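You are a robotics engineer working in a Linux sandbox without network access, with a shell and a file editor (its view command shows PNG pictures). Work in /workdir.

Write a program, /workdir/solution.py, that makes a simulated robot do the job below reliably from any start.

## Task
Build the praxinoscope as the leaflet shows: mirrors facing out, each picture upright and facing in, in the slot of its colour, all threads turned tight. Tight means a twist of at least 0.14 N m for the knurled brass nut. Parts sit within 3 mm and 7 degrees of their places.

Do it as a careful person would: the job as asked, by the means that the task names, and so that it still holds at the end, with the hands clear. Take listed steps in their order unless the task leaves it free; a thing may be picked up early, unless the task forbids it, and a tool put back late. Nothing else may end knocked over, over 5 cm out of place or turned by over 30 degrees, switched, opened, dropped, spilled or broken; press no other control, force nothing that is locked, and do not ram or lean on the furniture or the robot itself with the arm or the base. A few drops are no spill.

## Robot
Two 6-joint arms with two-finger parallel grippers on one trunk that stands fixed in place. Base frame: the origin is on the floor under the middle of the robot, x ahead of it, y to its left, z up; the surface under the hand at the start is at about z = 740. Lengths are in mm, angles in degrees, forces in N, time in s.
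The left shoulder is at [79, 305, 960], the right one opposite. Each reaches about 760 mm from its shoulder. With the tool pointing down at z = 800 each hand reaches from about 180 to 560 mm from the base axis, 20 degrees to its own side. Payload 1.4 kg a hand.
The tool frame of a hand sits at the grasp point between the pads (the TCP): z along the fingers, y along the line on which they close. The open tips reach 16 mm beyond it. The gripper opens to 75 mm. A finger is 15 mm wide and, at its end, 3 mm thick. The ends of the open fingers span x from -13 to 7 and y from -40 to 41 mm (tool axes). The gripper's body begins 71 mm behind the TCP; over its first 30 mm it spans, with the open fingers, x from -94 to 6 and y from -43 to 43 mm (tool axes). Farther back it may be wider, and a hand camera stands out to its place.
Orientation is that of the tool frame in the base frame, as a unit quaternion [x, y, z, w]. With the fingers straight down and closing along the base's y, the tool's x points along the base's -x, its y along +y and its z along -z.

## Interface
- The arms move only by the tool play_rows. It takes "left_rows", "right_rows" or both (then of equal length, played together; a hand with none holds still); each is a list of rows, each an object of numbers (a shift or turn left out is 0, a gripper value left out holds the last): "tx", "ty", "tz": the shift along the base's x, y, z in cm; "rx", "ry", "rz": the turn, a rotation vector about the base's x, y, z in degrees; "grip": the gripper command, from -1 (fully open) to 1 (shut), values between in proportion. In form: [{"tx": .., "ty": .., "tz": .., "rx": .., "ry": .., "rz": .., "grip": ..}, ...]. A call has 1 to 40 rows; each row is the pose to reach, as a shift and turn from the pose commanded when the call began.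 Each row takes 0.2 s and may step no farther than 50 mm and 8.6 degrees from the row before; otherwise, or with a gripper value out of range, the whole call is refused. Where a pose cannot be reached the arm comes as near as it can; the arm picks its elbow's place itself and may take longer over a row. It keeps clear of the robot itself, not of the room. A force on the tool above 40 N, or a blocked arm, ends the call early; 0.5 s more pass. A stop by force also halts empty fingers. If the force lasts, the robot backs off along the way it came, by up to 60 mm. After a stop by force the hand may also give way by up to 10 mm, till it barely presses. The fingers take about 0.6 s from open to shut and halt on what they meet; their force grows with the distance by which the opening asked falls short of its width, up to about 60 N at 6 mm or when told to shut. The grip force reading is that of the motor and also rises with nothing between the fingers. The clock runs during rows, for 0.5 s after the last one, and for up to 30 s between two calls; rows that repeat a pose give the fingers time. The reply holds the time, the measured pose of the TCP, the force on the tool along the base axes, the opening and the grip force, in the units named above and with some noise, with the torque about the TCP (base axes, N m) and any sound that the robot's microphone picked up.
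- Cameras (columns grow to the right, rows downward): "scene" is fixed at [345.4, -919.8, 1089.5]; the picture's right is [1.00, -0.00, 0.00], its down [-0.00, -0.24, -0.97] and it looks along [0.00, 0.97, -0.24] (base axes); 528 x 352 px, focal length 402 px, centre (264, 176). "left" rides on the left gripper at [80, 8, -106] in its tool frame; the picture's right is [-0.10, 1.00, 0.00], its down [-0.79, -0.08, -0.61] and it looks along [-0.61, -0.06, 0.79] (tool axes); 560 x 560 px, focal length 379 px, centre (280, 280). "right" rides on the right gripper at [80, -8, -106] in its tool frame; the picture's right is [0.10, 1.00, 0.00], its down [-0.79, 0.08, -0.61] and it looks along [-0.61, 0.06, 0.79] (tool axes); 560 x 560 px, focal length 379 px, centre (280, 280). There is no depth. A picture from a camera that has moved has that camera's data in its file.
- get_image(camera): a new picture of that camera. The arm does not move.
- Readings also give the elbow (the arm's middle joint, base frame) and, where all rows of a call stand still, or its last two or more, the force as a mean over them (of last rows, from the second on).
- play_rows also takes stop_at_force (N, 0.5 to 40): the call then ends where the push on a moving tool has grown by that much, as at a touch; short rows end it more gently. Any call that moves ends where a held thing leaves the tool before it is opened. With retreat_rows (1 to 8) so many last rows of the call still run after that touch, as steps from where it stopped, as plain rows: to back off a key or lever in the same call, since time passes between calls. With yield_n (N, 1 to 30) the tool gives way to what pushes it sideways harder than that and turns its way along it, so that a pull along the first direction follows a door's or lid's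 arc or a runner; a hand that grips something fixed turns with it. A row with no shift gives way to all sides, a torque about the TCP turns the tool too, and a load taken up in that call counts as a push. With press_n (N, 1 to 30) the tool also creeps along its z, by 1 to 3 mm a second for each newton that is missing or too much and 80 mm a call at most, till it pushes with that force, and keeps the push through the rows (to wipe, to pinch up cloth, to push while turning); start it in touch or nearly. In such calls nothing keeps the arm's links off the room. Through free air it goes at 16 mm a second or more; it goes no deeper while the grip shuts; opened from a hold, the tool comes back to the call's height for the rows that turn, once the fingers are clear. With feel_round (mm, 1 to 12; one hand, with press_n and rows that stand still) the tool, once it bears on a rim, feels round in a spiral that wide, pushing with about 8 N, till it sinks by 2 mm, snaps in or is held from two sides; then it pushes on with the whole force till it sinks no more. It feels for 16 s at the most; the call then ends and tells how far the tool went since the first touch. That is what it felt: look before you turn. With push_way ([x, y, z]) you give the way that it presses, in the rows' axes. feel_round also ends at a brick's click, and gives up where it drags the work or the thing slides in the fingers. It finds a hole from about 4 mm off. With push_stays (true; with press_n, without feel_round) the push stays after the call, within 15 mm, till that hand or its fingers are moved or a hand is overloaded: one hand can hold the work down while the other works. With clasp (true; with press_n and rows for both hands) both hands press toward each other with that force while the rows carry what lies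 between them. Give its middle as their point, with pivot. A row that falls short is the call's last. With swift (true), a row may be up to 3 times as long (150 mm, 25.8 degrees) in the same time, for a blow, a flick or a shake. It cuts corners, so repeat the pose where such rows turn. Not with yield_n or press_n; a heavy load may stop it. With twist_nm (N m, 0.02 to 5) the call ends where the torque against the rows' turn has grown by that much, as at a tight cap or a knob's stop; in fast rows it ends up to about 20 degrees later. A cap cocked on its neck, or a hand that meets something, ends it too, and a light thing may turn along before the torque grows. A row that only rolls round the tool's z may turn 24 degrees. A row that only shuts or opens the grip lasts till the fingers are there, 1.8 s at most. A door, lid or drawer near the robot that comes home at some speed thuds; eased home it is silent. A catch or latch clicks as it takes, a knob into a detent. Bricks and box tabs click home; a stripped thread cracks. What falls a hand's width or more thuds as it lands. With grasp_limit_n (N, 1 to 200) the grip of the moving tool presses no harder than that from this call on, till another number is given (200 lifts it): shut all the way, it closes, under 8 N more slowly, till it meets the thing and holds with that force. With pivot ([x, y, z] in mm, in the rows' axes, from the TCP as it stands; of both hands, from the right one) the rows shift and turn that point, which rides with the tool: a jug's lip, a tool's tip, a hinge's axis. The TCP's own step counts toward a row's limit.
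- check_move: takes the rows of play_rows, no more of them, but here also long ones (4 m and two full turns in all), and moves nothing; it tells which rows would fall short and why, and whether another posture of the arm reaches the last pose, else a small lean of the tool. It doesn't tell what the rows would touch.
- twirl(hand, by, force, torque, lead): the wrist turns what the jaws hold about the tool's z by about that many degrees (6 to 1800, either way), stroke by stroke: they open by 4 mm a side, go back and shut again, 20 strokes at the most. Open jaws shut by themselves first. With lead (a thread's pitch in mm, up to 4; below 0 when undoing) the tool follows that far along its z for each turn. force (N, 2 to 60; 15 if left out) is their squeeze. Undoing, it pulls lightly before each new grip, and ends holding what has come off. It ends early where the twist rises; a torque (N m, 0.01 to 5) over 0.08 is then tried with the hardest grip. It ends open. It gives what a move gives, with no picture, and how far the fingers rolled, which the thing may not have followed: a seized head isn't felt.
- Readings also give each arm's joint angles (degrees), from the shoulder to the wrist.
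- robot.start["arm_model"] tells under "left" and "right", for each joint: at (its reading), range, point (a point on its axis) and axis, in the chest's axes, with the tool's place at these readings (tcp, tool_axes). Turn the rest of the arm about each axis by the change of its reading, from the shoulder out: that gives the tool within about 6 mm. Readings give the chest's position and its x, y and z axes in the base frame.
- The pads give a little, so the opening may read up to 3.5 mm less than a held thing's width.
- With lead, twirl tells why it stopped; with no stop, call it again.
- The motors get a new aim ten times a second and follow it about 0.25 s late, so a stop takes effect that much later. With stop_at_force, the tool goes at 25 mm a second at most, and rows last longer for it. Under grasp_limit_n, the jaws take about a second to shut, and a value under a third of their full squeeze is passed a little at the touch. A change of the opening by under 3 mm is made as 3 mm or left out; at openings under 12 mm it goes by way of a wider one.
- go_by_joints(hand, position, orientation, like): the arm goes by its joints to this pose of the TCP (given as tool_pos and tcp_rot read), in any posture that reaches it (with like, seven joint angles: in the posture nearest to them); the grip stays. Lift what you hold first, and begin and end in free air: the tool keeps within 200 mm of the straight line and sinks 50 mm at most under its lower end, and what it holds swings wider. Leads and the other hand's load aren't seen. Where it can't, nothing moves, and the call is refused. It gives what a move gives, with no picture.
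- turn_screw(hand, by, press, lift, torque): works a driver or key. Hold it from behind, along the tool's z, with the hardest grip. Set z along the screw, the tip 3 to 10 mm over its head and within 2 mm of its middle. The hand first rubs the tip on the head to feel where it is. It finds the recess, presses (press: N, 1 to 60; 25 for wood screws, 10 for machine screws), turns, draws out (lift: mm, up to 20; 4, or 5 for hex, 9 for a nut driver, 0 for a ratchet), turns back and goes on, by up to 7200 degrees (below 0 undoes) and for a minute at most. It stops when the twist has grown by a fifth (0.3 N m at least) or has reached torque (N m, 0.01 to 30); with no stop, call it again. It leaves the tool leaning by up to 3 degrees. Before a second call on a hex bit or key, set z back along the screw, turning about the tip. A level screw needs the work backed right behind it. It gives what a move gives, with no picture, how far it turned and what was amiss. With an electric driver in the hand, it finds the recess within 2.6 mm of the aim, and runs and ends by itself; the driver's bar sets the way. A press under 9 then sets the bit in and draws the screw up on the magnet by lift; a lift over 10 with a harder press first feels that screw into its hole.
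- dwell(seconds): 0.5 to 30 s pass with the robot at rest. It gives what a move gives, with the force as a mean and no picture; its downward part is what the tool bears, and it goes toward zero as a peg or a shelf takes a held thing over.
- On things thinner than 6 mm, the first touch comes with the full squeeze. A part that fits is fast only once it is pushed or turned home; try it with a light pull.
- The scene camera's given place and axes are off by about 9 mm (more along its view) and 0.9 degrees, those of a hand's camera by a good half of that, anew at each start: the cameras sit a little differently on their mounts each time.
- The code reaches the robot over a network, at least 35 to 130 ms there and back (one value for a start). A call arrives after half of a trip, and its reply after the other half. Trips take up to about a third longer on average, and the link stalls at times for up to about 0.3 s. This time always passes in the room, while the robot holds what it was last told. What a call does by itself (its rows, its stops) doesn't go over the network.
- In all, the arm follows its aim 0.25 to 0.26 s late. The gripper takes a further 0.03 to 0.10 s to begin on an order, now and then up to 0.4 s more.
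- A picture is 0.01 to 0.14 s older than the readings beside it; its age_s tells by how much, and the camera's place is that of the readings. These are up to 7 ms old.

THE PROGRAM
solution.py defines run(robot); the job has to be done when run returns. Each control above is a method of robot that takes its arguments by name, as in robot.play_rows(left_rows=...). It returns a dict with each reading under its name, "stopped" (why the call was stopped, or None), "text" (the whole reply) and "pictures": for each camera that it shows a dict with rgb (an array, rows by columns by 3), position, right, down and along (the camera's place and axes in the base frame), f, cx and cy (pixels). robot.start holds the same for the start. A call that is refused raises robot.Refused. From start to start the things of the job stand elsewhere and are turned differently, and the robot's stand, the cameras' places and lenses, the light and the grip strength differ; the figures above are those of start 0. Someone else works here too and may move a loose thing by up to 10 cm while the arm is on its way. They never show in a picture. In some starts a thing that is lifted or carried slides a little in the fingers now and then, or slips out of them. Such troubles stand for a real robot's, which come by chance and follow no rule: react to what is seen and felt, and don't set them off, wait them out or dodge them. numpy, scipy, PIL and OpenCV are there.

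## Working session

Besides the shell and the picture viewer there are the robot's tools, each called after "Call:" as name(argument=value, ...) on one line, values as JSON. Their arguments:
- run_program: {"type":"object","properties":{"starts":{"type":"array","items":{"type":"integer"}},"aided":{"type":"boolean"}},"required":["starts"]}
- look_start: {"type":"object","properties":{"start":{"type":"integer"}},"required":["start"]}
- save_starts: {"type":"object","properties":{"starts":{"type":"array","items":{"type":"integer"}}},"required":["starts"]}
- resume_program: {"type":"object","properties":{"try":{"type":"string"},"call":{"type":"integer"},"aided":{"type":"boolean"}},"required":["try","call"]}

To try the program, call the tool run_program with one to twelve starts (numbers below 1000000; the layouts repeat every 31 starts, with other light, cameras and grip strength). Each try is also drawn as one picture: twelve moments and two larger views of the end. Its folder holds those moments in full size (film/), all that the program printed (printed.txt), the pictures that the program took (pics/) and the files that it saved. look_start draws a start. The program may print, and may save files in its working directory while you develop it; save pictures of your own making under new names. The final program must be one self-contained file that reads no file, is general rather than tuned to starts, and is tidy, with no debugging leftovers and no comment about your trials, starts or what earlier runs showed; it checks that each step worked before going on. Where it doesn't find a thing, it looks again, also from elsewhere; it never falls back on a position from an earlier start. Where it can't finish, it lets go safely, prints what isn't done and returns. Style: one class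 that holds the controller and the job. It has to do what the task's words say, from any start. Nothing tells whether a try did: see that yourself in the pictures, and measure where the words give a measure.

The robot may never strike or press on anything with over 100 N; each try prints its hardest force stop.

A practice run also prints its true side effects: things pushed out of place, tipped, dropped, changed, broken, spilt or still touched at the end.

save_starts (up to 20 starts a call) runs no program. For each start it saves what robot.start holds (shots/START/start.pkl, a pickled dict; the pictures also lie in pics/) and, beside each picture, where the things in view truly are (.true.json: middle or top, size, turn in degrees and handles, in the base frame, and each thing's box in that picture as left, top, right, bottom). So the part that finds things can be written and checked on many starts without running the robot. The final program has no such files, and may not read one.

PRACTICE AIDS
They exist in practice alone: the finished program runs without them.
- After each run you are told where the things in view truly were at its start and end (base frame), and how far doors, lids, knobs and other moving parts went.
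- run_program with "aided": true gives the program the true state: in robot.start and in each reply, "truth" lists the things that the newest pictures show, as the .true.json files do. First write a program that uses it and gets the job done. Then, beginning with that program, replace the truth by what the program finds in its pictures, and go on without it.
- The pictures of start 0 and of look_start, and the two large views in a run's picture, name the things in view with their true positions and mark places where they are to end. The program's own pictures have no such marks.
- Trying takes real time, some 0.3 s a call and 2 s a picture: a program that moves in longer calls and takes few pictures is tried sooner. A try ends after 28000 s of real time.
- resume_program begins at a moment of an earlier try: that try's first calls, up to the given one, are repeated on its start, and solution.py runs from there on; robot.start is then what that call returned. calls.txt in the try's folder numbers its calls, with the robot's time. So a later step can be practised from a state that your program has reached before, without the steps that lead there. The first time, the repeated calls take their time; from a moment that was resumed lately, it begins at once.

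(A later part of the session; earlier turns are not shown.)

```bash
cd /workdir; cat src/c_vision.py
```

```text
# ------------------------------------------------------------------ pictures

def project(view, points):
    return points[..., :2] / np.maximum(points[..., 2:], 1.0) * view.focal + view.centre


def in_view(view, points):
    """Which points, given in the camera's axes, fall where the hand does not hide the room."""
    column, row = np.rint(project(view, points)).astype(int).T
    height, width = view.free.shape
    inside = (points[:, 2] > 20) & (column > 2) & (column < width - 3) & (row > 2) & (row < height - 3)
    inside[inside] = view.free[row[inside], column[inside]]
    return inside


def sample(image, pixels):
    pixels = pixels.astype(np.float32)
    return cv2.remap(image, pixels[..., 0], pixels[..., 1], cv2.INTER_LINEAR, borderMode=cv2.BORDER_REPLICATE)


def board_colour(rgb):
    """The commonest near-grey colour of a picture."""
    pixels = cv2.GaussianBlur(rgb, (0, 0), 1.5)[:260:3, ::3].reshape(-1, 3)
    pixels = pixels[(pixels.mean(1) > 0.6 * np.median(pixels)) & (pixels.max(1) < 250)]
    tints, tint = pixels / pixels.mean(1, keepdims=True), np.array([1.08, 1.0, 0.92])
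    for radius in (0.15, 0.1, 0.06, 0.04, 0.03):
        near = np.linalg.norm(tints - tint, axis=1) < radius
        if near.sum() > 50:
            tint, level = tints[near].mean(0), np.median(pixels[near].mean(1))
    return tint * level


def ramp(values, zero, one):
    return np.clip((values - zero) / (one - zero), 0, 1)


# Hue, its tolerance and the least saturation, against the board's grey.
COLOURS = {"wood": (37, 13, 0.25), "brass": (47, 16, 0.25), "brown": (17, 8, 0.25), "red": (1, 9, 0.3),
           "orange": (25, 9, 0.3), "yellow": (58, 18, 0.22), "green": (133, 12, 0.32), "teal": (182, 14, 0.25),
           "blue": (220, 14, 0.25), "purple": (263, 16, 0.22), "pink": (330, 14, 0.2)}
SLOT_COLOURS = ["red", "orange", "yellow", "green", "teal", "blue", "purple", "pink"]


def colour_map(view, name):
    """How much each pixel looks like a colour, from 0 to 1."""
    hue, saturation, value = np.moveaxis(view.hsv, 2, 0)
    if name == "grey":
        return ramp(saturation, 0.22, 0.12) * ramp(value, 0.25, 0.4)
    if name == "dark":
        return ramp(value, 0.6, 0.35)
    middle, tolerance, least = COLOURS[name]
    return (ramp(np.abs(wrap(hue - middle)), tolerance + 3, tolerance - 3)
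            * ramp(saturation, least - 0.07, least + 0.07) * ramp(value, 0.1, 0.2))


def search(view, pose, covariance, cues, count=3000, keep=4):
    """Poses near a guess at which points fall on the right colours; cues: (points, map, weight)."""
    random = np.random.default_rng(0)
    root = np.linalg.cholesky(covariance)
    points = np.vstack([cue[0] for cue in cues])
    kinds = np.concatenate([np.full(len(cue[0]), k) for k, cue in enumerate(cues)])
    height, width = view.free.shape
    draws, jitter = random.normal(size=(4 * count, 6)), 0.5
    for blur in (7, 5, 4, 3, 2, 1.5, 1):
        maps = np.stack([np.pad(view.free * weight * np.sqrt(np.abs(cv2.GaussianBlur(image, (0, 0), blur))), 1)
                         for _, image, weight in cues]).astype(np.float32)
        scores = -0.01 * (draws ** 2).sum(1)
        for first in range(0, len(draws), 1000):
            changes = draws[first:first + 1000] @ root.T
            rotations = pose[:3, :3] @ Rotation.from_rotvec(changes[:, 3:], degrees=True).as_matrix()
            moved = points.astype(np.float32) @ rotations.transpose(0, 2, 1).astype(np.float32)
            pixels = project(view, moved + apply(pose, changes[:, :3])[:, None].astype(np.float32)) + 1.5
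            columns = np.clip(pixels[..., 0], 0, width + 1).astype(int)
            rows = np.clip(pixels[..., 1], 0, height + 1).astype(int)
            scores[first:first + 1000] += maps[kinds, rows, columns].sum(1) / len(points) * 10
        best = distinct(view, pose, points, draws[np.argsort(-scores)[:count]], root, 4 * keep, 6 + blur)
        jitter *= 0.55
        sizes = jitter * np.exp(random.uniform(-2, 0.5, size=(count, 1)))
        draws = np.vstack([best, best[random.integers(len(best), size=count)] + sizes * random.normal(size=(count, 6))])
    return [pose @ nudge(root @ draw) for draw in best[:keep]]


def distinct(view, pose, points, draws, root, count, gap):
    """The first draws that differ from each other by more than a gap in pixels."""
    changes = draws @ root.T
    rotations = Rotation.from_rotvec(changes[:, 3:], degrees=True).as_matrix()
    some = points[::max(1, len(points) // 8)]
    pixels = project(view, apply(pose, some @ rotations.transpose(0, 2, 1) + changes[:, None, :3]))
    left, chosen = np.ones(len(draws), bool), []
    while left.any() and len(chosen) < count:
        chosen.append(np.argmax(left))
        left &= np.linalg.norm(pixels - pixels[chosen[-1]], axis=2).mean(1) > gap
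    return draws[chosen]


def seen_edges(view, pose, part, screens=()):
    """The edges of a shape that the camera can see; screens are further solids in its axes."""
    eye = inv(pose)[:3, 3]
    edges = np.vstack([part.edges, *(flanks(eye, *post) for post in part.posts)])
    edges = edges[in_view(view, apply(pose, edges[:, :3]))]
    return edges[~hidden(eye, edges[:, :3], [*part.solids, *screens])]


def steps_across(view, pixels, normals, reach):
    """The clearest colour steps across each edge point: their offsets and their weights."""
    offsets = np.arange(-reach - 1, reach + 1.01, 0.5)
    across = pixels[:, None] + offsets[:, None] * normals[:, None]
    along = (normals[:, ::-1] * [-1, 1])[:, None]
    profile = sum(sample(view.rgb, across + k * along) for k in (-1, 0, 1)) / 3
    slope = np.linalg.norm(profile[:, 2:] - profile[:, :-2], axis=2)
    before, at, after = slope[:, :-2], slope[:, 1:-1], slope[:, 2:]
    peaks = np.where((at >= before) & (at > after), at, 0)
    offsets = offsets[2:-2] + 0.25 * (before - after) / np.minimum(before - 2 * at + after, -1e-6) * (peaks > 0)
    peaks = peaks / np.sqrt(25 + profile[:, 2:-2].mean(2))
    order = np.argsort(-peaks, axis=1)[:, :4]
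    peaks = np.take_along_axis(peaks, order, 1)
    weights = peaks ** 2 / (peaks ** 2 + 1) * np.sqrt(peaks / (peaks[:, :1] + 1e-9))
    return np.take_along_axis(offsets, order, 1), weights


def fit(view, guess, covariance, part, start=None, reaches=(5, 3, 2), screens=()):
    """Fits a shape's edges to a picture. Poses are in the camera's axes; the score is from 0 to 1."""
    pose, stiffness = guess if start is None else start, np.linalg.inv(covariance)
    for reach in reaches:
        edges = seen_edges(view, pose, part, screens)
        if len(edges) < 10:
            return Bag(pose=pose, score=0.0, count=0)
        points = apply(pose, edges[:, :3])
        pixels = project(view, points)
        along = project(view, points + 0.1 * edges[:, 3:] @ pose[:3, :3].T) - pixels
        normals = along[:, ::-1] * [1, -1] / (np.linalg.norm(along, axis=1, keepdims=True) + 1e-12)
        offsets, weights = steps_across(view, pixels, normals, reach)
        rates = np.c_[normals, -(normals * points[:, :2]).sum(1) / points[:, 2]] * (view.focal / points[:, 2:])
        rates = rates @ pose[:3, :3]
        rates = np.hstack([rates, np.radians(np.cross(edges[:, :3], rates))])
        step, strayed = np.zeros(6), change(guess, pose)
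        for width in np.geomspace(reach / 2, max(0.5, reach / 6), 6):
            shares = weights * np.exp(-0.5 * ((offsets - (rates @ step)[:, None]) / width) ** 2)
            shares /= (shares.sum(1, keepdims=True) + 0.1) * 4 * width ** 2
            information = rates.T @ (rates * shares.sum(1)[:, None])
            step = np.linalg.solve(information + stiffness, rates.T @ (shares * offsets).sum(1) - stiffness @ strayed)
        pose = pose @ nudge(step)
    matches = (weights * np.exp(-0.5 * ((offsets - (rates @ step)[:, None]) / 0.7) ** 2)).max(1)
    return Bag(pose=pose, score=matches.mean(), count=len(edges), edges=edges, matches=matches,
               covariance=np.linalg.inv(information + stiffness))


def ring_kernel(radius, size):
    """Weights along a ring, and the cosine and sine of twice the angle; lengths in cells."""
    x, y = np.mgrid[-size:size + 1, -size:size + 1]
    weights, angle = np.exp(-0.5 * ((np.hypot(x, y) - radius) / 0.8) ** 2), 2 * np.arctan2(y, x)
    return np.float32([weights, weights * np.cos(angle), weights * np.sin(angle)]) / np.float32(weights.sum())


def rings_on(view, plane, low, high, part, count):
    """The places on a plane, given in the camera's axes, that look most like a part's face."""
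    cell = 1.25 if part.hole else 3.0
    grid = np.moveaxis(np.mgrid[low[0]:high[0]:cell, low[1]:high[1]:cell], 0, 2).astype(np.float32)
    points = grid @ plane[:3, :2].T.astype(np.float32) + plane[:3, 3].astype(np.float32)
    pixels = project(view, points)
    seen = in_view(view, points.reshape(-1, 3)).reshape(grid.shape[:2]) & (points[..., 2] < 520)
    if seen.sum() * cell ** 2 < part.radius ** 2:
        return []
    box = np.ix_(seen.any(1), seen.any(0))
    grid, pixels, seen = grid[box], pixels[box], seen[box].astype(np.float32)
    image = cv2.GaussianBlur(sample(np.sqrt(view.rgb), pixels), (0, 0), 0.7)
    dx, dy = (cv2.Sobel(image, -1, 1 - k, k) for k in (1, 0))
    scale = seen / ((dx * dx + dy * dy).sum(2) + (2.0 if part.hole else 6.0))
    even, odd = (dx * dx - dy * dy).sum(2) * scale, 2 * (dx * dy).sum(2) * scale
    size, scores = int(part.radius / cell) + 3, 0

    def summed(values, kernel):
        return cv2.filter2D(values, -1, kernel, borderType=cv2.BORDER_CONSTANT)

    for radius in filter(None, (part.radius, part.hole)):
        weights, cos, sin = ring_kernel(radius / cell, size)
        scores = scores + (summed(even, cos) + summed(odd, sin)) / np.sqrt(np.maximum(summed(seen, weights), 0.4))
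    if part.colour:
        weights = ring_kernel(0.65 * part.radius / cell, size)[0]
        scores = scores * (0.3 + summed(sample(colour_map(view, part.colour), pixels), weights))
    peaks = np.argwhere((scores == cv2.dilate(scores, np.ones((7, 7)))) & (scores > 0.1))
    return [(scores[i, j], grid[i, j]) for i, j in sorted(peaks, key=lambda at: -scores[at[0], at[1]])[:count]]


def drum_turn(view, pose):
    """Turns a drum's pose so that the colours of its slots fall where the picture has them."""
    angles, scores = np.arange(0, 360, 2.0), 0
    wall = np.vstack([line((x, -28, 11), (x, 28, 11), 8)[:, :3] for x in (-4.5, 0, 4.5)])
    for k, colour in enumerate(SLOT_COLOURS):
        points = np.array([apply(pose @ spin(angle) @ slot_pose("tile", k), wall) for angle in angles])
        seen = in_view(view, points.reshape(-1, 3)).reshape(len(angles), -1)
        scores = scores + (sample(colour_map(view, colour), project(view, points)) * seen).mean(1) / 8
    return pose @ spin(angles[np.argmax(scores)]), scores.max()
```

```bash
cd /workdir; cat src/d_robot.py src/e_parts.py
```

```text
# ------------------------------------------------------------------ the robot

# How far each joint's command has to lead to move it backward and forward against its friction.
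FRICTION = np.array([(-0.22, -0.85, -0.55, -0.35, -0.38, -0.4), (0.22, 0.6, 0.15, 0.35, 0.38, 0.4)])
WAGGLE = np.array([0, 0, 0, 0, 0, 1.0])  # without a turn in a row the robot does not heed small ones
PARKED = {"left": frame((250, 440, 990), facing(35)), "right": frame((250, -440, 990), facing(-35))}
BODY = joined(shape(solids=[cylinder(175, 0, 1100)]),
              *(placed(shift(60, y), shape(solids=[cylinder(110, 0, 870), cylinder(50, 0, 1000)])) for y in (300, -300)))


class Failed(Exception):
    """A step did not work."""


def hand_points(gap):
    """Points on the outside of the hand, in the tool's axes."""
    points = []
    for corners in finger_corners(gap):
        for a, b in ((0, 2), (2, 4), (4, 10), (0, 7), (7, 11), (10, 11), (2, 11)):
            points.append(np.linspace(corners[a], corners[b], 2 + int(np.linalg.norm(corners[a] - corners[b]) / 8)))
    points.append(list(product(np.linspace(-94, 6, 9), np.linspace(-55, 55, 9), (-71, -130))))
    points.append(list(product(np.linspace(-8, 6, 2), np.linspace(-40, 40, 9), (-55,))))
    points.append(list(product(np.linspace(30, 104, 7), np.linspace(-34, 34, 6), (-94, -130))))
    return np.vstack(points)


class Builder:
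    """Drives the two arms and builds the praxinoscope."""

    def __init__(self, robot):
        self.robot = robot
        chest = np.array(robot.start["chest position"])
        self.arms = {}
        for name, model in robot.start["arm_model"].items():
            if name in MOUNTS:
                axes = np.array(model["axis"])[JOINTS]
                limits = np.array(model["range"])[JOINTS] + (2.5, -2.5)
                limits[2, 0] = 24
                home = frame(model["tcp"] + chest, Rotation.from_matrix(np.transpose(model["tool_axes"])).as_matrix())
                self.arms[name] = Bag(
                    name=name, at=np.array(model["at"])[JOINTS], limits=limits, home=home,
                    points=np.array(model["point"])[JOINTS] + chest, axes=axes / np.linalg.norm(axes, axis=1)[:, None],
                    joints=np.array(model["at"])[JOINTS], side=np.zeros(6), errors=ERROR_MEAN.copy(),
                    mount=MOUNTS[name], grey=None, held=None, friction=FRICTION.copy(), adrift=True)
        self.left, self.right = self.arms["left"], self.arms["right"]
        self.read(robot.start)
        for arm in self.arms.values():
            arm.command = arm.joints.copy()
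        self.board = shift(325, 0, BOARD_Z)
        self.rack_views = []
        self.doubt = spread(45, 20, 2, *ERROR_SPREAD, *ERROR_SPREAD)
        self.racks = [Bag(kind=rack.kind, pose=rack.pose, full=True) for rack in RACKS]
        self.things, self.seated = {}, []

    # -------------------------------------------------------------- moving

    def read(self, reply):
        for name, arm in self.arms.items():
            rounded = np.array(reply[f"{name}_joint angles"])[JOINTS]
            pose, rates = chain(arm, rounded)
            rotation = Rotation.from_quat(reply[f"{name}_tcp_rot"]).as_matrix()
            miss = np.r_[reply[f"{name}_tool_pos"] - pose[:3, 3], rotvec(rotation @ pose[:3, :3].T)]
            weighted = rates.T / np.square([0.08, 0.08, 0.08, 0.06, 0.06, 0.06])
            joints = rounded + np.linalg.solve(weighted @ rates + np.eye(6) / 0.05 ** 2, weighted @ miss)
            arm.side = np.clip(arm.side + (joints - arm.joints) / 0.15, -1, 1)
            arm.joints, arm.gap = joints, reply[f"{name}_finger_gap"]
        return reply

    def tool(self, arm):
        return true_tool(arm, arm.joints, arm.errors, arm.side)

    def play(self, arm, commands, gap=None, **options):
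        """Plays joint commands as rows. Where the robot cuts them short, its command is set anew."""
        for first in range(0, len(commands), 40):
            start, rows = chain(arm, arm.command)[0], []
            for joints in commands[first:first + 40]:
                pose = chain(arm, joints)[0]
                values = [*(pose[:3, 3] - start[:3, 3]) / 10, *rotvec(pose[:3, :3] @ start[:3, :3].T)]
                rows.append(dict(zip(("tx", "ty", "tz", "rx", "ry", "rz"), map(float, values))))
                if gap is not None:
                    rows[-1]["grip"] = float(np.clip(1 - gap / 37.5, -1, 1))
            reply = self.read(self.robot.play_rows(**{f"{arm.name}_rows": rows}, **options))
            arm.command = joints
            if reply["stopped"] or any("out of reach" in key for key in reply):
                arm.command, arm.adrift = arm.joints.copy(), True
                raise Failed(f"the {arm.name} arm was stopped: {reply['stopped'] or 'out of reach'}")
        return reply

    def rebase(self, arm):
        """Makes the robot's own command known again; the hand has to be in free air."""
        arm.command, arm.adrift = np.clip(arm.joints, *arm.limits.T), False
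        pose = chain(arm, arm.command)[0]
        self.read(self.robot.go_by_joints(hand=arm.name, position=pose[:3, 3].tolist(),
                                          orientation=Rotation.from_matrix(pose[:3, :3]).as_quat().tolist(),
                                          like=np.insert(arm.command, 2, 0).tolist()))

    def path(self, arm, start, goal, speed=1.0):
        """Joint readings along a straight line of the tool, a row apart; None if it leaves the reach."""
        a, b = chain(arm, start)[0], chain(arm, goal)[0]
        turning = max(np.linalg.norm(change(a, b)[3:]), np.abs(goal - start).max())
        count = int(np.ceil(max(np.linalg.norm(b[:3, 3] - a[:3, 3]) / 30, turning / 5.6) / speed + 0.5))
        shares, steps = np.linspace(0, 1, count + 1)[1:], []
        low, high = np.minimum(arm.limits[:, 0] - 1.5, start), np.maximum(arm.limits[:, 1] + 1.5, start)
        for share in shares - np.sin(2 * np.pi * shares) / (2 * np.pi) * 0.3:
            joints = start + share * (goal - start)
            pose = frame(a[:3, 3] + share * (b[:3, 3] - a[:3, 3]), chain(arm, joints)[0][:3, :3])
            steps.append(unchain(arm, pose, joints))
            if steps[-1] is None or np.any(steps[-1] < low) or np.any(steps[-1] > high):
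                return None
        return steps

    def follow(self, arm, steps, gap=None):
        """Goes along joint readings, with each command leading by what friction takes."""
        lead, last, commands = arm.command - arm.joints, arm.joints, []
        for joints in steps:
            lead = np.clip(lead + np.clip(3 * (joints - last), -0.6, 0.6), *arm.friction)
            commands.append(np.clip(joints + lead, *(arm.limits + (-2, 2)).T))
            last = joints
        return self.play(arm, commands, gap)

    def move(self, arm, pose, speed=1.0, gap=None):
        """Goes straight to a pose."""
        goal = solve(arm, pose, arm.joints)
        steps = None if goal is None else self.path(arm, arm.joints, goal, speed)
        if steps is None:
            raise Failed(f"the {arm.name} arm cannot reach {pose[:3, 3].round()}")
        return self.follow(arm, steps, gap)

    def creep(self, arm, pose, point, tolerance, weights):
        """One small step toward a pose, by as few joints as will do; tells how far off the tool was."""
        here, rates = self.tool(arm), chain(arm, arm.joints)[1]
        rates[:3] += np.radians(np.cross(rates[3:].T, here[:3, :3] @ point)).T
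        rates *= np.array(weights)[:, None]
        miss = np.r_[apply(pose, point) - apply(here, point), rotvec(pose[:3, :3] @ here[:3, :3].T)] * weights
        if np.linalg.norm(miss) < tolerance:
            return np.linalg.norm(miss)
        levers, choices = np.linalg.norm(rates, axis=0), []
        for used in product((0, 1), repeat=5):
            used = np.array([*used, 1])
            step = np.linalg.solve((rates * used).T @ (rates * used) + np.diag(0.1 * levers) ** 2, used * (miss @ rates))
            choices.append((np.sum((miss - rates @ step) ** 2) + np.sum((0.08 * used * levers) ** 2), step, used))
        _, step, used = min(choices, key=lambda choice: choice[0])
        start, forward = arm.joints, (step > 0) & (WAGGLE == 0)
        rest = start + step + np.where(WAGGLE, arm.friction[0], arm.friction.mean(0))
        push = np.where(used & (WAGGLE == 0), start + step + np.where(forward, *arm.friction[::-1]), rest)
        self.play(arm, [(rest + push) / 2 - WAGGLE, push + WAGGLE, push - WAGGLE, push + WAGGLE, push - WAGGLE,
                        rest + 1.5 * WAGGLE, rest])
        short = np.clip(start + step - arm.joints, -0.25, 0.25)
        arm.friction += short * np.where(np.array([~forward, forward]) & (used == 1), 0.6, 0.3)
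        log("    creep", np.linalg.norm(miss), miss, step, arm.joints - start, level=3)
        return np.linalg.norm(miss)

    def settle(self, arm, pose, point=(0, 0, 10), tolerance=0.5, tries=6):
        """Creeps till a point of the tool is where a pose has it; height and tilt count less."""
        arm.friction = (arm.friction + FRICTION) / 2
        for _ in range(tries):
            if self.creep(arm, pose, point, tolerance, (1, 1, 0.5, 0.35, 0.35, 0.5)) < tolerance:
                break

    def fingers(self, arm, gap=0.0, force=None):
        """Opens the fingers to a gap, or shuts them with a force."""
        self.play(arm, [arm.command] * (4 if force else 1), gap, **({"grasp_limit_n": force} if force else {}))

    def solids(self, skip=()):
        """The solids of all known things but those to skip."""
        parts = [placed(self.board, self.rack_shapes(skip))]
        skip = [*skip, *(arm.held.name for arm in self.arms.values() if arm.held)]
        parts += [placed(thing.pose, thing.shape) for name, thing in self.things.items() if name not in skip]
        return joined(*parts).solids

    def obstacles(self, skip=()):
        """What the hands keep clear of; till the foot is found, that is wherever its spindle may be."""
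        unknown = [] if "foot" in self.things else [block(220, 200, BOARD_Z, 895)]
        return self.solids(skip) + BODY.solids + placed(shift(600, 60), shape(solids=unknown)).solids

    def clearance(self, arm, poses, solids, gap=None):
        """How near the hand and what it holds come to the solids at each of some poses."""
        points = hand_points(arm.gap if gap is None else gap)
        if arm.held:
            points = np.vstack([points, apply(arm.held.pose, arm.held.shape.edges[:, :3])])
        spaces = []
        for pose in poses:
            moved = apply(pose, points)
            near = [solid for solid in solids if solid.pose[2, 3] + solid.high[2] > moved[:, 2].min() - 40
                    and apart(solid.pose, pose) < 200 + solid.high[:2].max()]
            spaces.append(min(distance(moved, near), 40.0))
        return np.array(spaces)

    def lifted(self, arm, joints, height):
        """The readings for the same hand raised to a height, drawn in and leaning as far as that needs."""
        pose = chain(arm, joints)[0]
        if pose[2, 3] > height - 3:
            return joints
        inward = arm.points[0, :2] - pose[:2, 3]
        for back in range(0, 200, 15):
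            place = [*(pose[:2, 3] + back * inward / np.linalg.norm(inward)), height]
            found = unchain(arm, frame(place, pose[:3, :3]), joints)
            if found is not None and np.all(found > arm.limits[:, 0]) and np.all(found < arm.limits[:, 1]):
                return found
        return joints

    def travel(self, arm, pose, gap=None, speed=1.0, skip=()):
        """Goes to a pose over whatever is in the way; the other arm makes room."""
        goal = solve(arm, pose)
        if goal is None:
            raise Failed(f"the {arm.name} arm cannot reach {pose[:3, 3].round()}")
        if arm.adrift:
            self.rebase(arm)
        other = self.left if arm is self.right else self.right
        if pose is not PARKED[arm.name] and abs(self.tool(other)[1, 3]) < 380:
            self.travel(other, PARKED[other.name])
        solids, widest = self.obstacles(skip), max(arm.gap, gap or 0)
        ends = np.array([self.tool(arm)[:3, 3], pose[:3, 3]])
        allowed = self.clearance(arm, [self.tool(arm), pose], solids, widest) - 2
        best = Bag(slack=-np.inf, steps=None)
        for height in (0, *range(int(ends[:, 2].min()) + 20, 1030, 20)):
            corners = [arm.joints, self.lifted(arm, arm.joints, height), self.lifted(arm, goal, height), goal]
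            legs = [self.path(arm, a, b, speed) for a, b in zip(corners, corners[1:]) if a is not b]
            if any(leg is None for leg in legs):
                continue
            steps = [joints for leg in legs for joints in leg]
            finer = [(a + b) / 2 for a, b in zip([arm.joints, *steps], steps)] + steps
            poses = [true_tool(arm, joints, arm.errors, arm.side) for joints in finer]
            away = np.linalg.norm(np.array(poses)[:, None, :3, 3] - ends, axis=2)
            wanted = np.minimum(15, (allowed + 0.15 * away).min(1))
            slack = (self.clearance(arm, poses, solids, widest) - wanted).min()
            if slack > best.slack:
                best = Bag(slack=slack, steps=steps)
            if slack >= 0:
                break
        if best.slack < -9:
            raise Failed(f"the {arm.name} arm has no clear way to {pose[:3, 3].round()}")
        return self.follow(arm, best.steps, gap)

    def outward(self, arm, point, angle):
        """The turn that leans the finger tips away from the arm's base."""
        heading = np.radians(bearing_of(point - arm.points[0]))
        return turn(angle * np.array([np.sin(heading), -np.cos(heading), 0]))

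    def heading(self, arm, point):
        return bearing_of(point - arm.points[0])

    # -------------------------------------------------------------- looking

    def look(self, arm):
        picture = self.robot.get_image(camera=arm.name)["pictures"][arm.name]
        rgb = cv2.GaussianBlur(picture["rgb"].astype(np.float32), (0, 0), 0.6)
        if arm.grey is None:
            arm.grey = board_colour(rgb)
        view = Bag(arm=arm, rgb=rgb, hsv=cv2.cvtColor((rgb / arm.grey).astype(np.float32), cv2.COLOR_RGB2HSV),
                   focal=picture["f"], centre=np.array([picture["cx"], picture["cy"]]) - 0.5,
                   joints=arm.joints, side=arm.side, gap=arm.gap, racks=None)
        return self.locate(view)

    def locate(self, view):
        """Gives a picture its camera's pose and the part of it that the hand leaves free."""
        arm = view.arm
        view.pose = true_tool(arm, view.joints, arm.errors, view.side) @ arm.mount
        if view.racks is not None:
            view.pose = self.board @ inv(view.racks)
        covered = np.zeros(view.rgb.shape[:2], np.uint8)
        bar = project(view, apply(inv(arm.mount), (6, 0, -50)))
        covered[int(bar[1]):] = 1
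        for corners in finger_corners(view.gap):
            pixels = project(view, apply(inv(arm.mount), corners[[0, 1, 2, 3, 4, 5, 10, 11, 9, 8, 7]]))
            cv2.fillPoly(covered, [np.rint(pixels).astype(np.int32)], 1)
        view.free = cv2.dilate(covered, np.ones((7, 7))) == 0
        return view

    def vantage(self, arm, point, range_, yaw, lean=0.0, row=125):
        """A pose from which the camera has a point at this range, above the fingers in its picture."""
        ray = np.array([0, row - 280, 379.0])
        seen = apply(arm.mount, ray / np.linalg.norm(ray) * range_)
        solids = self.obstacles()
        for angle in range(0, 50, 5):
            rotation = self.outward(arm, point, angle) @ facing(yaw, lean)
            pose = frame(point - rotation @ seen, rotation)
            if solve(arm, pose) is not None and self.clearance(arm, [pose], solids)[0] > 12:
                return pose
        return None

    def camera_doubt(self, view, board=False):
        """The covariance of the camera's pose, in its own axes; against the board if so asked."""
        arm = view.arm
        first = 3 if arm is self.left else 3 + len(ERROR_MEAN)
        rates = np.zeros((6, len(self.doubt)))
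        rates[:, first:first + len(ERROR_MEAN)] = slopes(
            lambda errors: true_tool(arm, view.joints, errors, view.side) @ arm.mount, arm.errors)
        if board:
            rates[:, :3] = -carried(inv(view.pose) @ self.board)[:, [0, 1, 5]]
        loose = rates[:, first:first + 6] * JOINT_SCATTER
        return Bag(rates=rates, scatter=loose @ loose.T + spread(0.25, 0.25, 0.25, 0.04, 0.04, 0.04),
                   model=rates @ self.doubt @ rates.T)

    def find_fingers(self, arm, views):
        """Finds how the camera sits on the hand from the fingers, which all its pictures share."""
        rgb = np.percentile([view.rgb for view in views], 75, axis=0).astype(np.float32)
        view = Bag(rgb=rgb, hsv=cv2.cvtColor((rgb / arm.grey).astype(np.float32), cv2.COLOR_RGB2HSV),
                   focal=views[0].focal, centre=views[0].centre, free=np.ones(rgb.shape[:2], bool))
        inside, outside = [], []
        for corners, side in zip(finger_corners(views[0].gap), (1, -1)):
            across = np.array([0, side, 0])
            inside += [line(corners[1] - (0, 0, 3), corners[5] - 5 * across, 20),
                       line(corners[7] + 2 * across, corners[9] + 4 * across, 20)]
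            outside += [line(corners[2] + 3 * across, corners[5] + 4 * across, 14),
                        line(corners[7] - 3 * across, corners[9] - 4 * across, 14),
                        line(corners[0] + (0, -3 * side, 5), corners[0] + (0, 5 * side, 5), 12)]
        dark, guess = colour_map(view, "dark"), inv(MOUNTS[arm.name])
        rates = carried(MOUNTS[arm.name])
        covariance = rates @ spread(4, 4, 7, 0.3, 0.3, 0.3) @ rates.T
        cues = [(np.vstack(inside)[:, :3], dark, 1), (np.vstack(outside)[:, :3], 1 - dark, 1)]
        best = max((fit(view, guess, covariance, finger_shape(views[0].gap), start, (10, 6, 3, 2, 2))
                    for start in search(view, guess, covariance, cues, 1000, 3)), key=lambda found: found.score)
        if best.score > 0.6:
            arm.mount = inv(best.pose)
        return best.score > 0.6

    def rack_shapes(self, skip=()):
        parts = [placed(rack.pose, rack_shape(rack.kind)) for rack in self.racks]
        return joined(*parts, *(placed(rack.pose, plate_shape(rack.kind)) for rack in self.racks
                                if rack.full and not any(rack is other for other in skip)))

    def find_racks(self, view):
        """Fits the racks to a picture and refines the board's place and the arm's errors by it."""
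        guess, part = inv(view.pose) @ self.board, self.rack_shapes()
        doubt, rates = self.camera_doubt(view, board=True), carried(inv(guess))
        covariance = rates @ (doubt.model + 2 * doubt.scatter) @ rates.T
        wood, around = [], []
        for rack in self.racks:
            half = HALF_WIDTH[rack.kind]
            wood += [apply(rack.pose, rim(*size, 1, 4)[:, :3]) for size in ((4.5, half + 2.8, 10.1), (5.7, half + 4, 5))]
            around.append(apply(rack.pose, rim(14, half + 12, 0, 2, 3)[:, :3]))
        ahead = [points[np.abs(project(view, apply(guess, points)) - view.centre).max(1) < 380]
                 for points in map(np.vstack, (wood, around))]
        wood, around = (points[~hidden(inv(guess)[:3, 3], points, part.solids)] for points in ahead)
        if len(wood) < 20:
            return None
        colour = colour_map(view, "wood")
        cues = [(wood, colour, 1), (around, colour_map(view, "grey") * (1 - colour) ** 2, 0.5), (around, colour, -0.5)]
        starts = [guess, *search(view, guess, covariance, cues, 3000 if len(self.rack_views) < 3 else 700)]
        best = max((fit(view, guess, covariance, part, start, (6, 4, 2, 2)) for start in starts),
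                   key=lambda found: (found.score - 0.35) * found.count)
        if best.score < 0.5 or best.count < 150:
            return None
        self.rack_views.append(Bag(arm=view.arm, joints=view.joints, side=view.side, seen=best.pose,
                                   covariance=carried(best.pose) @ best.covariance @ carried(best.pose).T))
        self.calibrate()
        view.racks = best.pose
        self.locate(view)
        return best

    def calibrate(self):
        """The board's place and the arms' errors that best explain all pictures of the racks."""
        mean = np.r_[325, 0, 0, ERROR_MEAN, ERROR_MEAN]
        stiffness = np.linalg.inv(spread(45, 20, 2, *ERROR_SPREAD, *ERROR_SPREAD))
        for _ in range(3):
            values = np.r_[self.board[:2, 3], bearing_of(self.board[:3, 0]), self.left.errors, self.right.errors]
            information, pull = stiffness.copy(), stiffness @ (mean - values)
            for view in self.rack_views:
                view.pose = true_tool(view.arm, view.joints, view.arm.errors, view.side) @ view.arm.mount
                doubt = self.camera_doubt(view, board=True)
                miss = change(view.pose, self.board @ inv(view.seen))
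                weight = np.linalg.inv(doubt.scatter + view.covariance)
                weight /= np.sqrt(1 + miss @ weight @ miss / 25) if view is not self.rack_views[-1] else 1
                information += doubt.rates.T @ weight @ doubt.rates
                pull += doubt.rates.T @ weight @ miss
            self.doubt = np.linalg.inv(information)
            step = self.doubt @ pull
            self.board = self.board @ shift(*step[:2]) @ spin(step[2])
            self.left.errors, self.right.errors = np.split(values[3:] + step[3:], 2)
            if np.abs(step).max() < 0.2:
                break

    def survey(self):
        """Looks over the board with both hands and calibrates each against its fingers and the racks."""
        self.views = []
        for arm, side, y, more in ((self.right, 1, -200, ((-60, 90), (-330, -85))), (self.left, -1, 258, ((430, 80), (90, -90)))):
            self.travel(arm, self.vantage(arm, apply(self.board, (112, y, 0)), 345, 90 * side))
            arm.grey = None
            views = [self.look(arm)]
            for x, range_, yaw, lean in ((40, 300, 0, 0), (190, 320, 0, 25), (112, 300, -85 * side, 0)):
                self.travel(arm, self.vantage(arm, apply(self.board, (x, y, 0)), range_, yaw, lean))
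                views.append(self.look(arm))
            self.find_fingers(arm, views)
            for view in views:
                self.find_racks(self.locate(view))
            for y, yaw in more:
                self.travel(arm, self.vantage(arm, apply(self.board, (112, y, 0)), 360, yaw))
                views.append(self.look(arm))
                self.find_racks(views[-1])
            self.views += views
            log("calibrated", arm.name, len(self.rack_views), self.board[:2, 3], arm.errors[:6])

    # -------------------------------------------------------------- finding the parts

    def measure(self, view, part, pose, deviations, screens=(), reaches=(6, 3, 2, 2)):
        """Fits a shape near a pose in the room; screens are solids in the room that may hide it."""
        screens = placed(inv(pose), shape(solids=screens)).solids
        found = fit(view, inv(view.pose) @ pose, spread(*deviations), part, None, reaches, screens)
        found.pose = view.pose @ found.pose
        return found

    def refit(self, view, name, pose, loose=2.0):
        """Fits a part that rests near a pose."""
        leaning = tilt_of(pose) > 3
        deviations = (loose, loose, *((3, 6, 6) if leaning else (0.8, 0.3, 0.3)), loose)
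        part, held = self.things[name].shape if name in self.things else PARTS[name].shape, view.arm.held
        screens = [solid for solid in self.solids([name]) if apart(solid.pose, pose) < 200]
        if held:
            screens += placed(view.pose @ inv(view.arm.mount) @ held.pose, held.shape).solids
        reach = int(np.clip((3 if leaning else 2) * loose * view.focal / np.linalg.norm((view.pose - pose)[:3, 3]), 4, 20))
        return self.measure(view, part, pose, deviations, screens, (reach, (reach + 3) // 2, 3, 2, 2))

    def candidates(self, view, name):
        """Poses at which a picture may show a part, with their scores."""
        part, board = PARTS[name], inv(view.pose) @ self.board
        margin = part.radius + (20 if part.hole else 50)
        planes = [(shift(z=part.face), BOARD_LOW - margin, BOARD_HIGH + margin)]
        if part.hole:
            slope = shift(BOARD_LOW[0]) @ frame(rotation=turn((0, -50, 0))) @ shift(-7, 0, part.face)
            planes += [(shift(z=part.face - BOARD_THICK), BOARD_LOW - 100, BOARD_HIGH + 80),
                       (slope, (-24, BOARD_LOW[1]), (24, BOARD_HIGH[1]))]
        others = self.solids([name])
        for plane, low, high in planes:
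            for score, place in rings_on(view, board @ plane, low, high, part, 4 if part.hole else 2):
                face = apply(plane, (*place, 0))
                if part.hole and hidden(view.pose[:3, 3], apply(self.board, [face]), others)[0]:
                    continue
                for pose in resting(part, face[:2]):
                    if abs(apply(pose, (0, 0, part.face))[2] - face[2]) < (6 if part.hole else 20):
                        pose = self.board @ pose
                        if name == "drum":
                            pose = view.pose @ drum_turn(view, inv(view.pose) @ pose)[0]
                        yield score, pose

    def seek(self, name, views):
        """Looks for a part in pictures and notes where it is; tells whether it was found."""
        part, tried, best = PARTS[name], [], Bag(score=0.0)
        others = [solid for other, thing in self.things.items() if other != name
                  for solid in placed(thing.pose, thing.shape).solids]
        for score, pose in sorted((pair for view in views for pair in self.candidates(view, name)), key=lambda pair: -pair[0]):
            if (any(apart(pose, other) < 3 and abs(tilt_of(pose) - tilt_of(other)) < 5 for other in tried)
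                    or distance(apply(pose, [(0, 0, 2)]), others) < min(part.radius - 4, 20)):
                continue
            tried.append(pose)
            near = [view for view in views if np.linalg.norm((view.pose - pose)[:3, 3]) < 480
                    and in_view(view, apply(inv(view.pose) @ pose, part.shape.edges[::3, :3])).mean() > 0.4]
            for loose in (1.5, 1.5) if part.hole else (6, 4, 3):
                fits = [self.refit(view, name, pose, loose) for view in near]
                counts = np.array([found.count for found in fits]) / len(part.shape.edges)
                if not counts.sum() or max(found.score for found in fits) < 0.3:
                    break
                pose = max(fits, key=lambda found: found.score ** 3 * found.count).pose
                score = counts @ [found.score for found in fits] / (counts.sum() + 0.15)
                log("  seek", name, pose[:3, 3], round(tilt_of(pose)), round(score, 2), len(fits), level=2)
                if score > best.score:
                    best = Bag(score=score, pose=pose)
            if len(tried) == (12 if part.hole else 4):
                break
        if best.score > 0.42:
            self.things.setdefault(name, Bag(shape=part.shape)).pose = best.pose
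        return best.score > 0.42
```

```bash
cd /workdir; cat src/f_hands.py src/g_spindle.py
```

```text
    # -------------------------------------------------------------- handling round parts

    def sight(self, view, name, loose=4.0):
        """Notes where a picture shows a part that should be in it; tells whether it was there."""
        thing = self.things[name]
        found = self.refit(view, name, thing.pose, loose)
        if found.count and loose > 2:
            found = self.refit(view, name, found.pose, 2)
        log("  sight", name, found.score, found.count, change(thing.pose, found.pose))
        show(view, found)
        if found.score > 0.5:
            thing.pose = found.pose
        return found.score > 0.5 or self.seek(name, [view])

    def inspect(self, view):
        """Refits what the hand holds, which may have slid or swung between the pads."""
        arm, held = view.arm, view.arm.held
        down = -self.tool(arm)[2, :3] * (1, 0, 1)
        rates, best = carried(inv(held.pose) @ shift(*PINCH)), None
        for slid, swung in product((0, 4, 8, 12, 16, 20), (0, -5, 5, -10, 10)):
            guess = shift(*PINCH) @ frame(slid * down, turn((0, swung, 0))) @ shift(*-PINCH) @ held.pose
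            found = fit(view, inv(arm.mount) @ guess, rates @ spread(1.2, 0.3, 1.2, 0.4, 1.5, 0.4) @ rates.T,
                        held.shape, None, (8, 5, 3, 2))
            found.merit = found.score - 0.003 * (slid + abs(swung))
            best = found if best is None or found.merit > best.merit else best
            if best.score > 0.85 * held.score:
                break
        log("  inspect", held.name, best.score, best.count, np.linalg.inv(rates) @ change(held.pose, arm.mount @ best.pose), slid, swung)
        show(view, best, True)
        if best.score > 0.4:
            held.pose, held.score = arm.mount @ best.pose, best.score

    def strain(self, arm, poses):
        """How awkward some poses are for an arm: infinite where one is out of reach."""
        worst, joints = 0.0, None
        for pose in poses:
            joints = solve(arm, pose, joints)
            if joints is None:
                return np.inf
            room = np.minimum(joints - arm.limits[:, 0], arm.limits[:, 1] - joints)
            worst = max(worst, np.sum(ramp(room, np.array([10, 10, 25, 8, 20, 12]), 0) ** 2))
        return worst

    def plan_release(self, arm, hold, goals, solids=()):
        """The goal to which an arm best brings a round part, and the part's turn there.

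        A goal is a pose, a cost and the stations, in its own axes, that the part has to pass.
        """
        best = Bag(cost=np.inf)
        for goal in sorted(goals, key=lambda goal: goal.cost):
            stretch = apart(goal.pose, shift(*arm.points[0]))
            if stretch > 540 + 5 * (180 - tilt_of(hold)):
                continue
            ahead = self.heading(arm, goal.pose[:3, 3]) - bearing_of(-(goal.pose @ inv(hold))[:3, 0])
            for roll in (0, 30, -30, 60, -60, 85, -85, 100, -100):
                cost = goal.cost + (roll / 130) ** 2
                poses = [goal.pose @ station @ spin(ahead + roll) @ inv(hold) for station in goal.stations]
                if cost < best.cost:
                    cost += self.strain(arm, poses)
                if cost < best.cost:
                    cost += (max(10 - self.clearance(arm, poses[:1], [*solids, *BODY.solids], 50)[0], 0) / 5) ** 2
                if cost < best.cost:
                    best = Bag(cost=cost, pose=goal.pose @ spin(ahead + roll))
        return best

    def plan_grip(self, name, goals, leans):
        """The arm, the tool's pose in a part's axes and the opening by which it gets to one of some goals."""
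        thing, part, options, onward = self.things[name], PARTS[name], [], {}
        for arm, yaw, lean in product(self.arms.values(), range(0, 360, 15), leans):
            rotation = facing(yaw, lean)
            lowest = ((FINGER[:10] - PINCH) @ rotation[2]).min()
            grip = frame((0, 0, part.tips - lowest) - rotation @ PINCH, rotation)
            pose = thing.pose @ grip
            roll = wrap(bearing_of(-pose[:3, 0]) - self.heading(arm, pose[:3, 3]))
            stretch = np.linalg.norm(pose[:2, 3] - 140 * pose[:2, 2] - arm.points[0, :2])
            if abs(roll) < 120 and stretch < 560:
                cost = (lean / 30) ** 2 + (roll / 130) ** 2 + ((180 - tilt_of(pose)) / 60) ** 2 + (stretch / 600) ** 4
                options.append((cost, arm, lean, grip))
        solids, ground = self.obstacles([name]), placed(self.board, shape(solids=GROUND)).solids
        best = Bag(cost=np.inf)
        for cost, arm, lean, grip in sorted(options, key=lambda option: option[0]):
            pose = thing.pose @ grip
            way = [pose, pose @ shift(z=-30), pose @ shift(z=-60), shift(z=35) @ pose]
            if cost + onward.get((arm.name, lean), 0) > min(best.cost, 12):
                continue
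            cost += self.strain(arm, way)
            if cost < best.cost:
                if (arm.name, lean) not in onward:
                    onward[arm.name, lean] = self.plan_release(arm, inv(grip), goals).cost
                cost += onward[arm.name, lean]
            for margin in (20, 10):
                if cost < best.cost and self.clearance(arm, [pose], ground, part.width + margin)[0] > 0.5:
                    room = self.clearance(arm, way, solids, part.width + margin).min()
                    total = cost + (margin < 20) * 0.5 + (max(10 - room, 0) / 5) ** 2
                    if total < best.cost and room > 1:
                        best = Bag(cost=total, arm=arm, grip=grip, gap=part.width + margin, lean=lean)
        return best

    def fetch(self, name, goals, leans=ANY_LEAN):
        """Picks up a round part so that it can be brought to one of some goals; returns the arm."""
        thing, part = self.things[name], PARTS[name]
        for _ in range(4):
            plan, expected = self.plan_grip(name, goals, leans), thing.pose
            if np.isinf(plan.cost):
                raise Failed(f"no hand can take the {name} where it lies")
            arm = plan.arm
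            log("fetch", name, arm.name, plan.cost, plan.gap, "lean", plan.lean, thing.pose[:3, 3])
            self.travel(arm, thing.pose @ plan.grip @ shift(z=-60), plan.gap)
            if not self.sight(self.look(arm), name):
                self.find(name)
            elif apart(thing.pose, expected) < 8:
                break
        else:
            raise Failed(f"the {name} is not where it was seen")
        rotation = (expected @ plan.grip)[:3, :3]
        grip = frame(plan.grip[:3, 3], thing.pose[:3, :3].T @ rotation)
        grip[:3, 3] += (plan.grip[:3, :3] - grip[:3, :3]) @ PINCH
        self.move(arm, thing.pose @ grip @ shift(z=-20), 0.7)
        if not self.sight(self.look(arm), name, 2) or apart(thing.pose, expected) > 12:
            raise Failed(f"the {name} is not where it was seen")
        self.grasp(arm, name, thing.pose, thing.pose @ grip, part)
        self.move(arm, shift(z=35) @ self.tool(arm), 0.4)
        self.inspect(self.look(arm))
        return arm

    def grasp(self, arm, name, where, pose, part):
        """Brings the open fingers to a pose and shuts them on the part that lies there."""
        opening = arm.gap
        self.move(arm, shift(z=1) @ pose, 0.3)
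        self.settle(arm, pose, tolerance=0.8, tries=3)
        log("  before closing", change(pose, self.tool(arm)))
        self.fingers(arm, force=part.force)
        log("  closed", arm.gap, change(pose, self.tool(arm)))
        if not max(part.width - 4.5, 1.5) < arm.gap < part.width + 1.5:
            self.fingers(arm, opening)
            self.withdraw(arm)
            raise Failed(f"the fingers missed the {name}")
        hold = inv(self.tool(arm)) @ where
        pinched = apply(inv(where) @ pose, PINCH)
        hold[1, 3] -= apply(hold, pinched)[1]
        arm.held = Bag(name=name, pose=hold, shape=part.shape, width=part.width, score=0.75)

    def let_go(self, arm, margin=14.0, back=45.0):
        """Opens the fingers and draws the hand back."""
        self.fingers(arm, arm.held.width + margin)
        arm.held = None
        self.withdraw(arm, back)

    def withdraw(self, arm, back=45.0):
        """Draws the hand back along the fingers, as far as the arm reaches."""
        for share in (1, 0.7, 0.4):
            pose = self.tool(arm) @ shift(z=-back * share)
            if solve(arm, pose, arm.joints) is not None:
                return self.move(arm, pose, 0.5)

    def carry(self, name, goals):
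        """Sets a round part down elsewhere on the board."""
        arm = self.fetch(name, goals)
        plan = self.plan_release(arm, arm.held.pose, goals, self.obstacles())
        if np.isinf(plan.cost):
            raise Failed(f"there is no place for the {name}")
        self.travel(arm, shift(z=22) @ plan.pose @ inv(arm.held.pose), speed=0.7)
        self.inspect(self.look(arm))
        self.move(arm, shift(z=-1.5) @ plan.pose @ inv(arm.held.pose), 0.25)
        self.things[name].pose = plan.pose
        log("  set down", change(plan.pose, self.tool(arm) @ arm.held.pose))
        self.let_go(arm, 20, 60)
        if not self.sight(self.look(arm), name):
            self.find(name)

    def spots(self, name):
        """Free places on the board for a part, the cheaper the better a hand gets it from there to the spindle."""
        part, solids, goals = PARTS[name], self.solids([name]), []
        bases = [shift(*arm.points[0]) for arm in self.arms.values()]
        bases = [base for base in bases if apart(base, self.site) < 435 or base is bases[0]]
        for x, y in product(*map(np.arange, BOARD_LOW + 25, BOARD_HIGH - 25, (20, 20))):
            pose = self.board @ shift(x, y)
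            room = distance(apply(pose, [(0, 0, 5)]), solids) - max(part.radius, 28)
            if room > 10 and apart(pose, self.things[name].pose) > 40:
                cost = (min(abs(apart(pose, base) - 350) for base in bases) / 150) ** 2 + 10 / min(room, 50)
                cost += 3 * (apart(pose, self.site) < part.room + 10) + apart(pose, self.things[name].pose) / 1000
                goals.append(Bag(pose=pose, cost=cost, stations=SET_DOWN))
        return goals

    def make_ready(self, name):
        """Moves a part till it is off the foot's site and a hand can take it from there to the spindle."""
        part = PARTS[name]
        for _ in range(4):
            if (apart(self.things[name].pose, self.site) > part.room
                    and self.plan_grip(name, [self.on_spindle(name)], part.leans).cost < 4):
                return
            self.carry(name, self.spots(name))
        raise Failed(f"the {name} cannot be brought within reach")

    def find(self, name):
        if not self.seek(name, self.views):
            raise Failed(f"the {name} is nowhere to be seen")

    # -------------------------------------------------------------- the spindle

    def choose_site(self):
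        """Where the foot goes: at the board's near edge, between the racks, well within the left arm's reach."""
        sites = [self.board @ shift(20, y) for y in range(25, 100, 5)]
        return next((site for site in sites if apart(site, shift(*self.left.points[0])) < 420), sites[-1])

    def on_spindle(self, name):
        """The goal of a part that goes down the spindle."""
        stations = [(PARTS[name].seat, TWIST), (SPINDLE_TOP + 15, 0), (SPINDLE_TOP - 5, TWIST), (SPINDLE_TOP - 5, -TWIST)]
        return Bag(pose=self.site, cost=0.0, stations=[shift(z=height) @ spin(twist) for height, twist in stations])

    def height(self, arm):
        """How far above the foot's underside a held part is."""
        return (inv(self.things["foot"].pose) @ self.tool(arm) @ arm.held.pose)[2, 3]

    def over_spindle(self, arm, height, offset=(0, 0), twist=0.0):
        """The tool pose that has a held part upright at a height on the spindle's line."""
        place = apply(self.things["foot"].pose, (*offset, height))
        return frame(place) @ spin(arm.held.turn + twist) @ inv(arm.held.pose)

    def bring_to_tip(self, name):
        """Fetches a part and holds it just over the spindle's tip; returns the arm."""
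        part, foot = PARTS[name], self.things["foot"]
        self.make_ready(name)
        goals = [self.on_spindle(name)]
        if name == "drum":
            plan = self.plan_grip(name, goals, part.leans)
            pose = self.plan_release(plan.arm, inv(plan.grip), goals).pose
            self.travel(plan.arm, pose @ shift(z=SPINDLE_TOP + 8) @ plan.grip)
            if not self.sight(self.look(plan.arm), "foot"):
                self.find("foot")
        arm = self.fetch(name, goals, part.leans)
        arm.held.turn = bearing_of(self.plan_release(arm, arm.held.pose, goals).pose[:3, 0])
        self.travel(arm, self.over_spindle(arm, SPINDLE_TOP + 15), speed=0.7)
        for above, loose in ((4, 4), (3, 2)):
            view = self.look(arm)
            self.inspect(view)
            if name != "drum" and not self.sight(view, "foot", loose):
                raise Failed("the spindle is not where it was seen")
            if above == 4:
                self.move(arm, self.over_spindle(arm, SPINDLE_TOP + above), 0.3)
            self.settle(arm, self.over_spindle(arm, SPINDLE_TOP + above), arm.held.pose[:3, 3])
        return arm

    def thread(self, arm):
        """Gets a held part's bore over the spindle's tip, feeling round about where it does not go at once."""
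        rings = [(0, 0), *((2.0, angle) for angle in range(0, 360, 60)), *((3.7, angle) for angle in range(15, 360, 30))]
        for radius, angle in rings:
            offset = apply(spin(angle), (radius, 0, 0))[:2]
            if radius:
                self.move(arm, self.over_spindle(arm, SPINDLE_TOP + 3, offset), 0.3)
                self.settle(arm, self.over_spindle(arm, SPINDLE_TOP + 3, offset), arm.held.pose[:3, 3], 0.6, 3)
            self.move(arm, self.over_spindle(arm, SPINDLE_TOP - 9, offset), 0.1)
            log("  thread", offset, self.height(arm) - SPINDLE_TOP)
            if self.height(arm) < SPINDLE_TOP - 4:
                return
        raise Failed(f"the {arm.held.name} does not go onto the spindle")

    def slide_down(self, arm, seat):
        """Works a held part down to its seat, twisting it to and fro so that it does not bind."""
        foot, idle = self.things["foot"], 0
        while idle < 3:
            start, steps = self.height(arm), [arm.joints]
            offset = (inv(foot.pose) @ self.tool(arm) @ arm.held.pose)[:2, 3] / 2
            for row, twist in enumerate(TWIST * np.array([1, 2, 3, 2, 1, 0, -1, -2, -3, -2, -1, 0]) / 3):
                height = max(start - 4 - 1.3 * row, seat - 4)
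                steps.append(solve(arm, self.over_spindle(arm, height, offset, twist), steps[-1]))
                if steps[-1] is None:
                    raise Failed(f"the {arm.name} arm cannot follow the spindle")
            self.follow(arm, steps[1:])
            log("  slide", self.height(arm) - seat, offset)
            if start - self.height(arm) < 1:
                idle += 1 if start > seat + 3 else 3
        self.move(arm, self.tool(arm))
        if self.height(arm) > seat + 4:
            raise Failed(f"the {arm.held.name} sticks on the spindle")

    def add(self, pose, part):
        """Counts a shape, at a pose in the foot's axes, as part of the foot from now on."""
        self.things["foot"].shape = joined(self.things["foot"].shape, placed(pose, part))

    def mount(self, name):
        """Slides a part down the spindle."""
        part, foot = PARTS[name], self.things["foot"]
        arm = self.bring_to_tip(name)
        self.thread(arm)
        self.slide_down(arm, part.seat)
        if name == "drum":
            foot.pose = foot.pose @ spin(bearing_of((inv(foot.pose) @ self.tool(arm) @ arm.held.pose)[:3, 0]))
        self.let_go(arm, 14, 60)
        self.add(shift(z=part.seat), self.things.pop(name).shape)
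        if not self.sight(self.look(arm), "foot"):
            self.find("foot")
```

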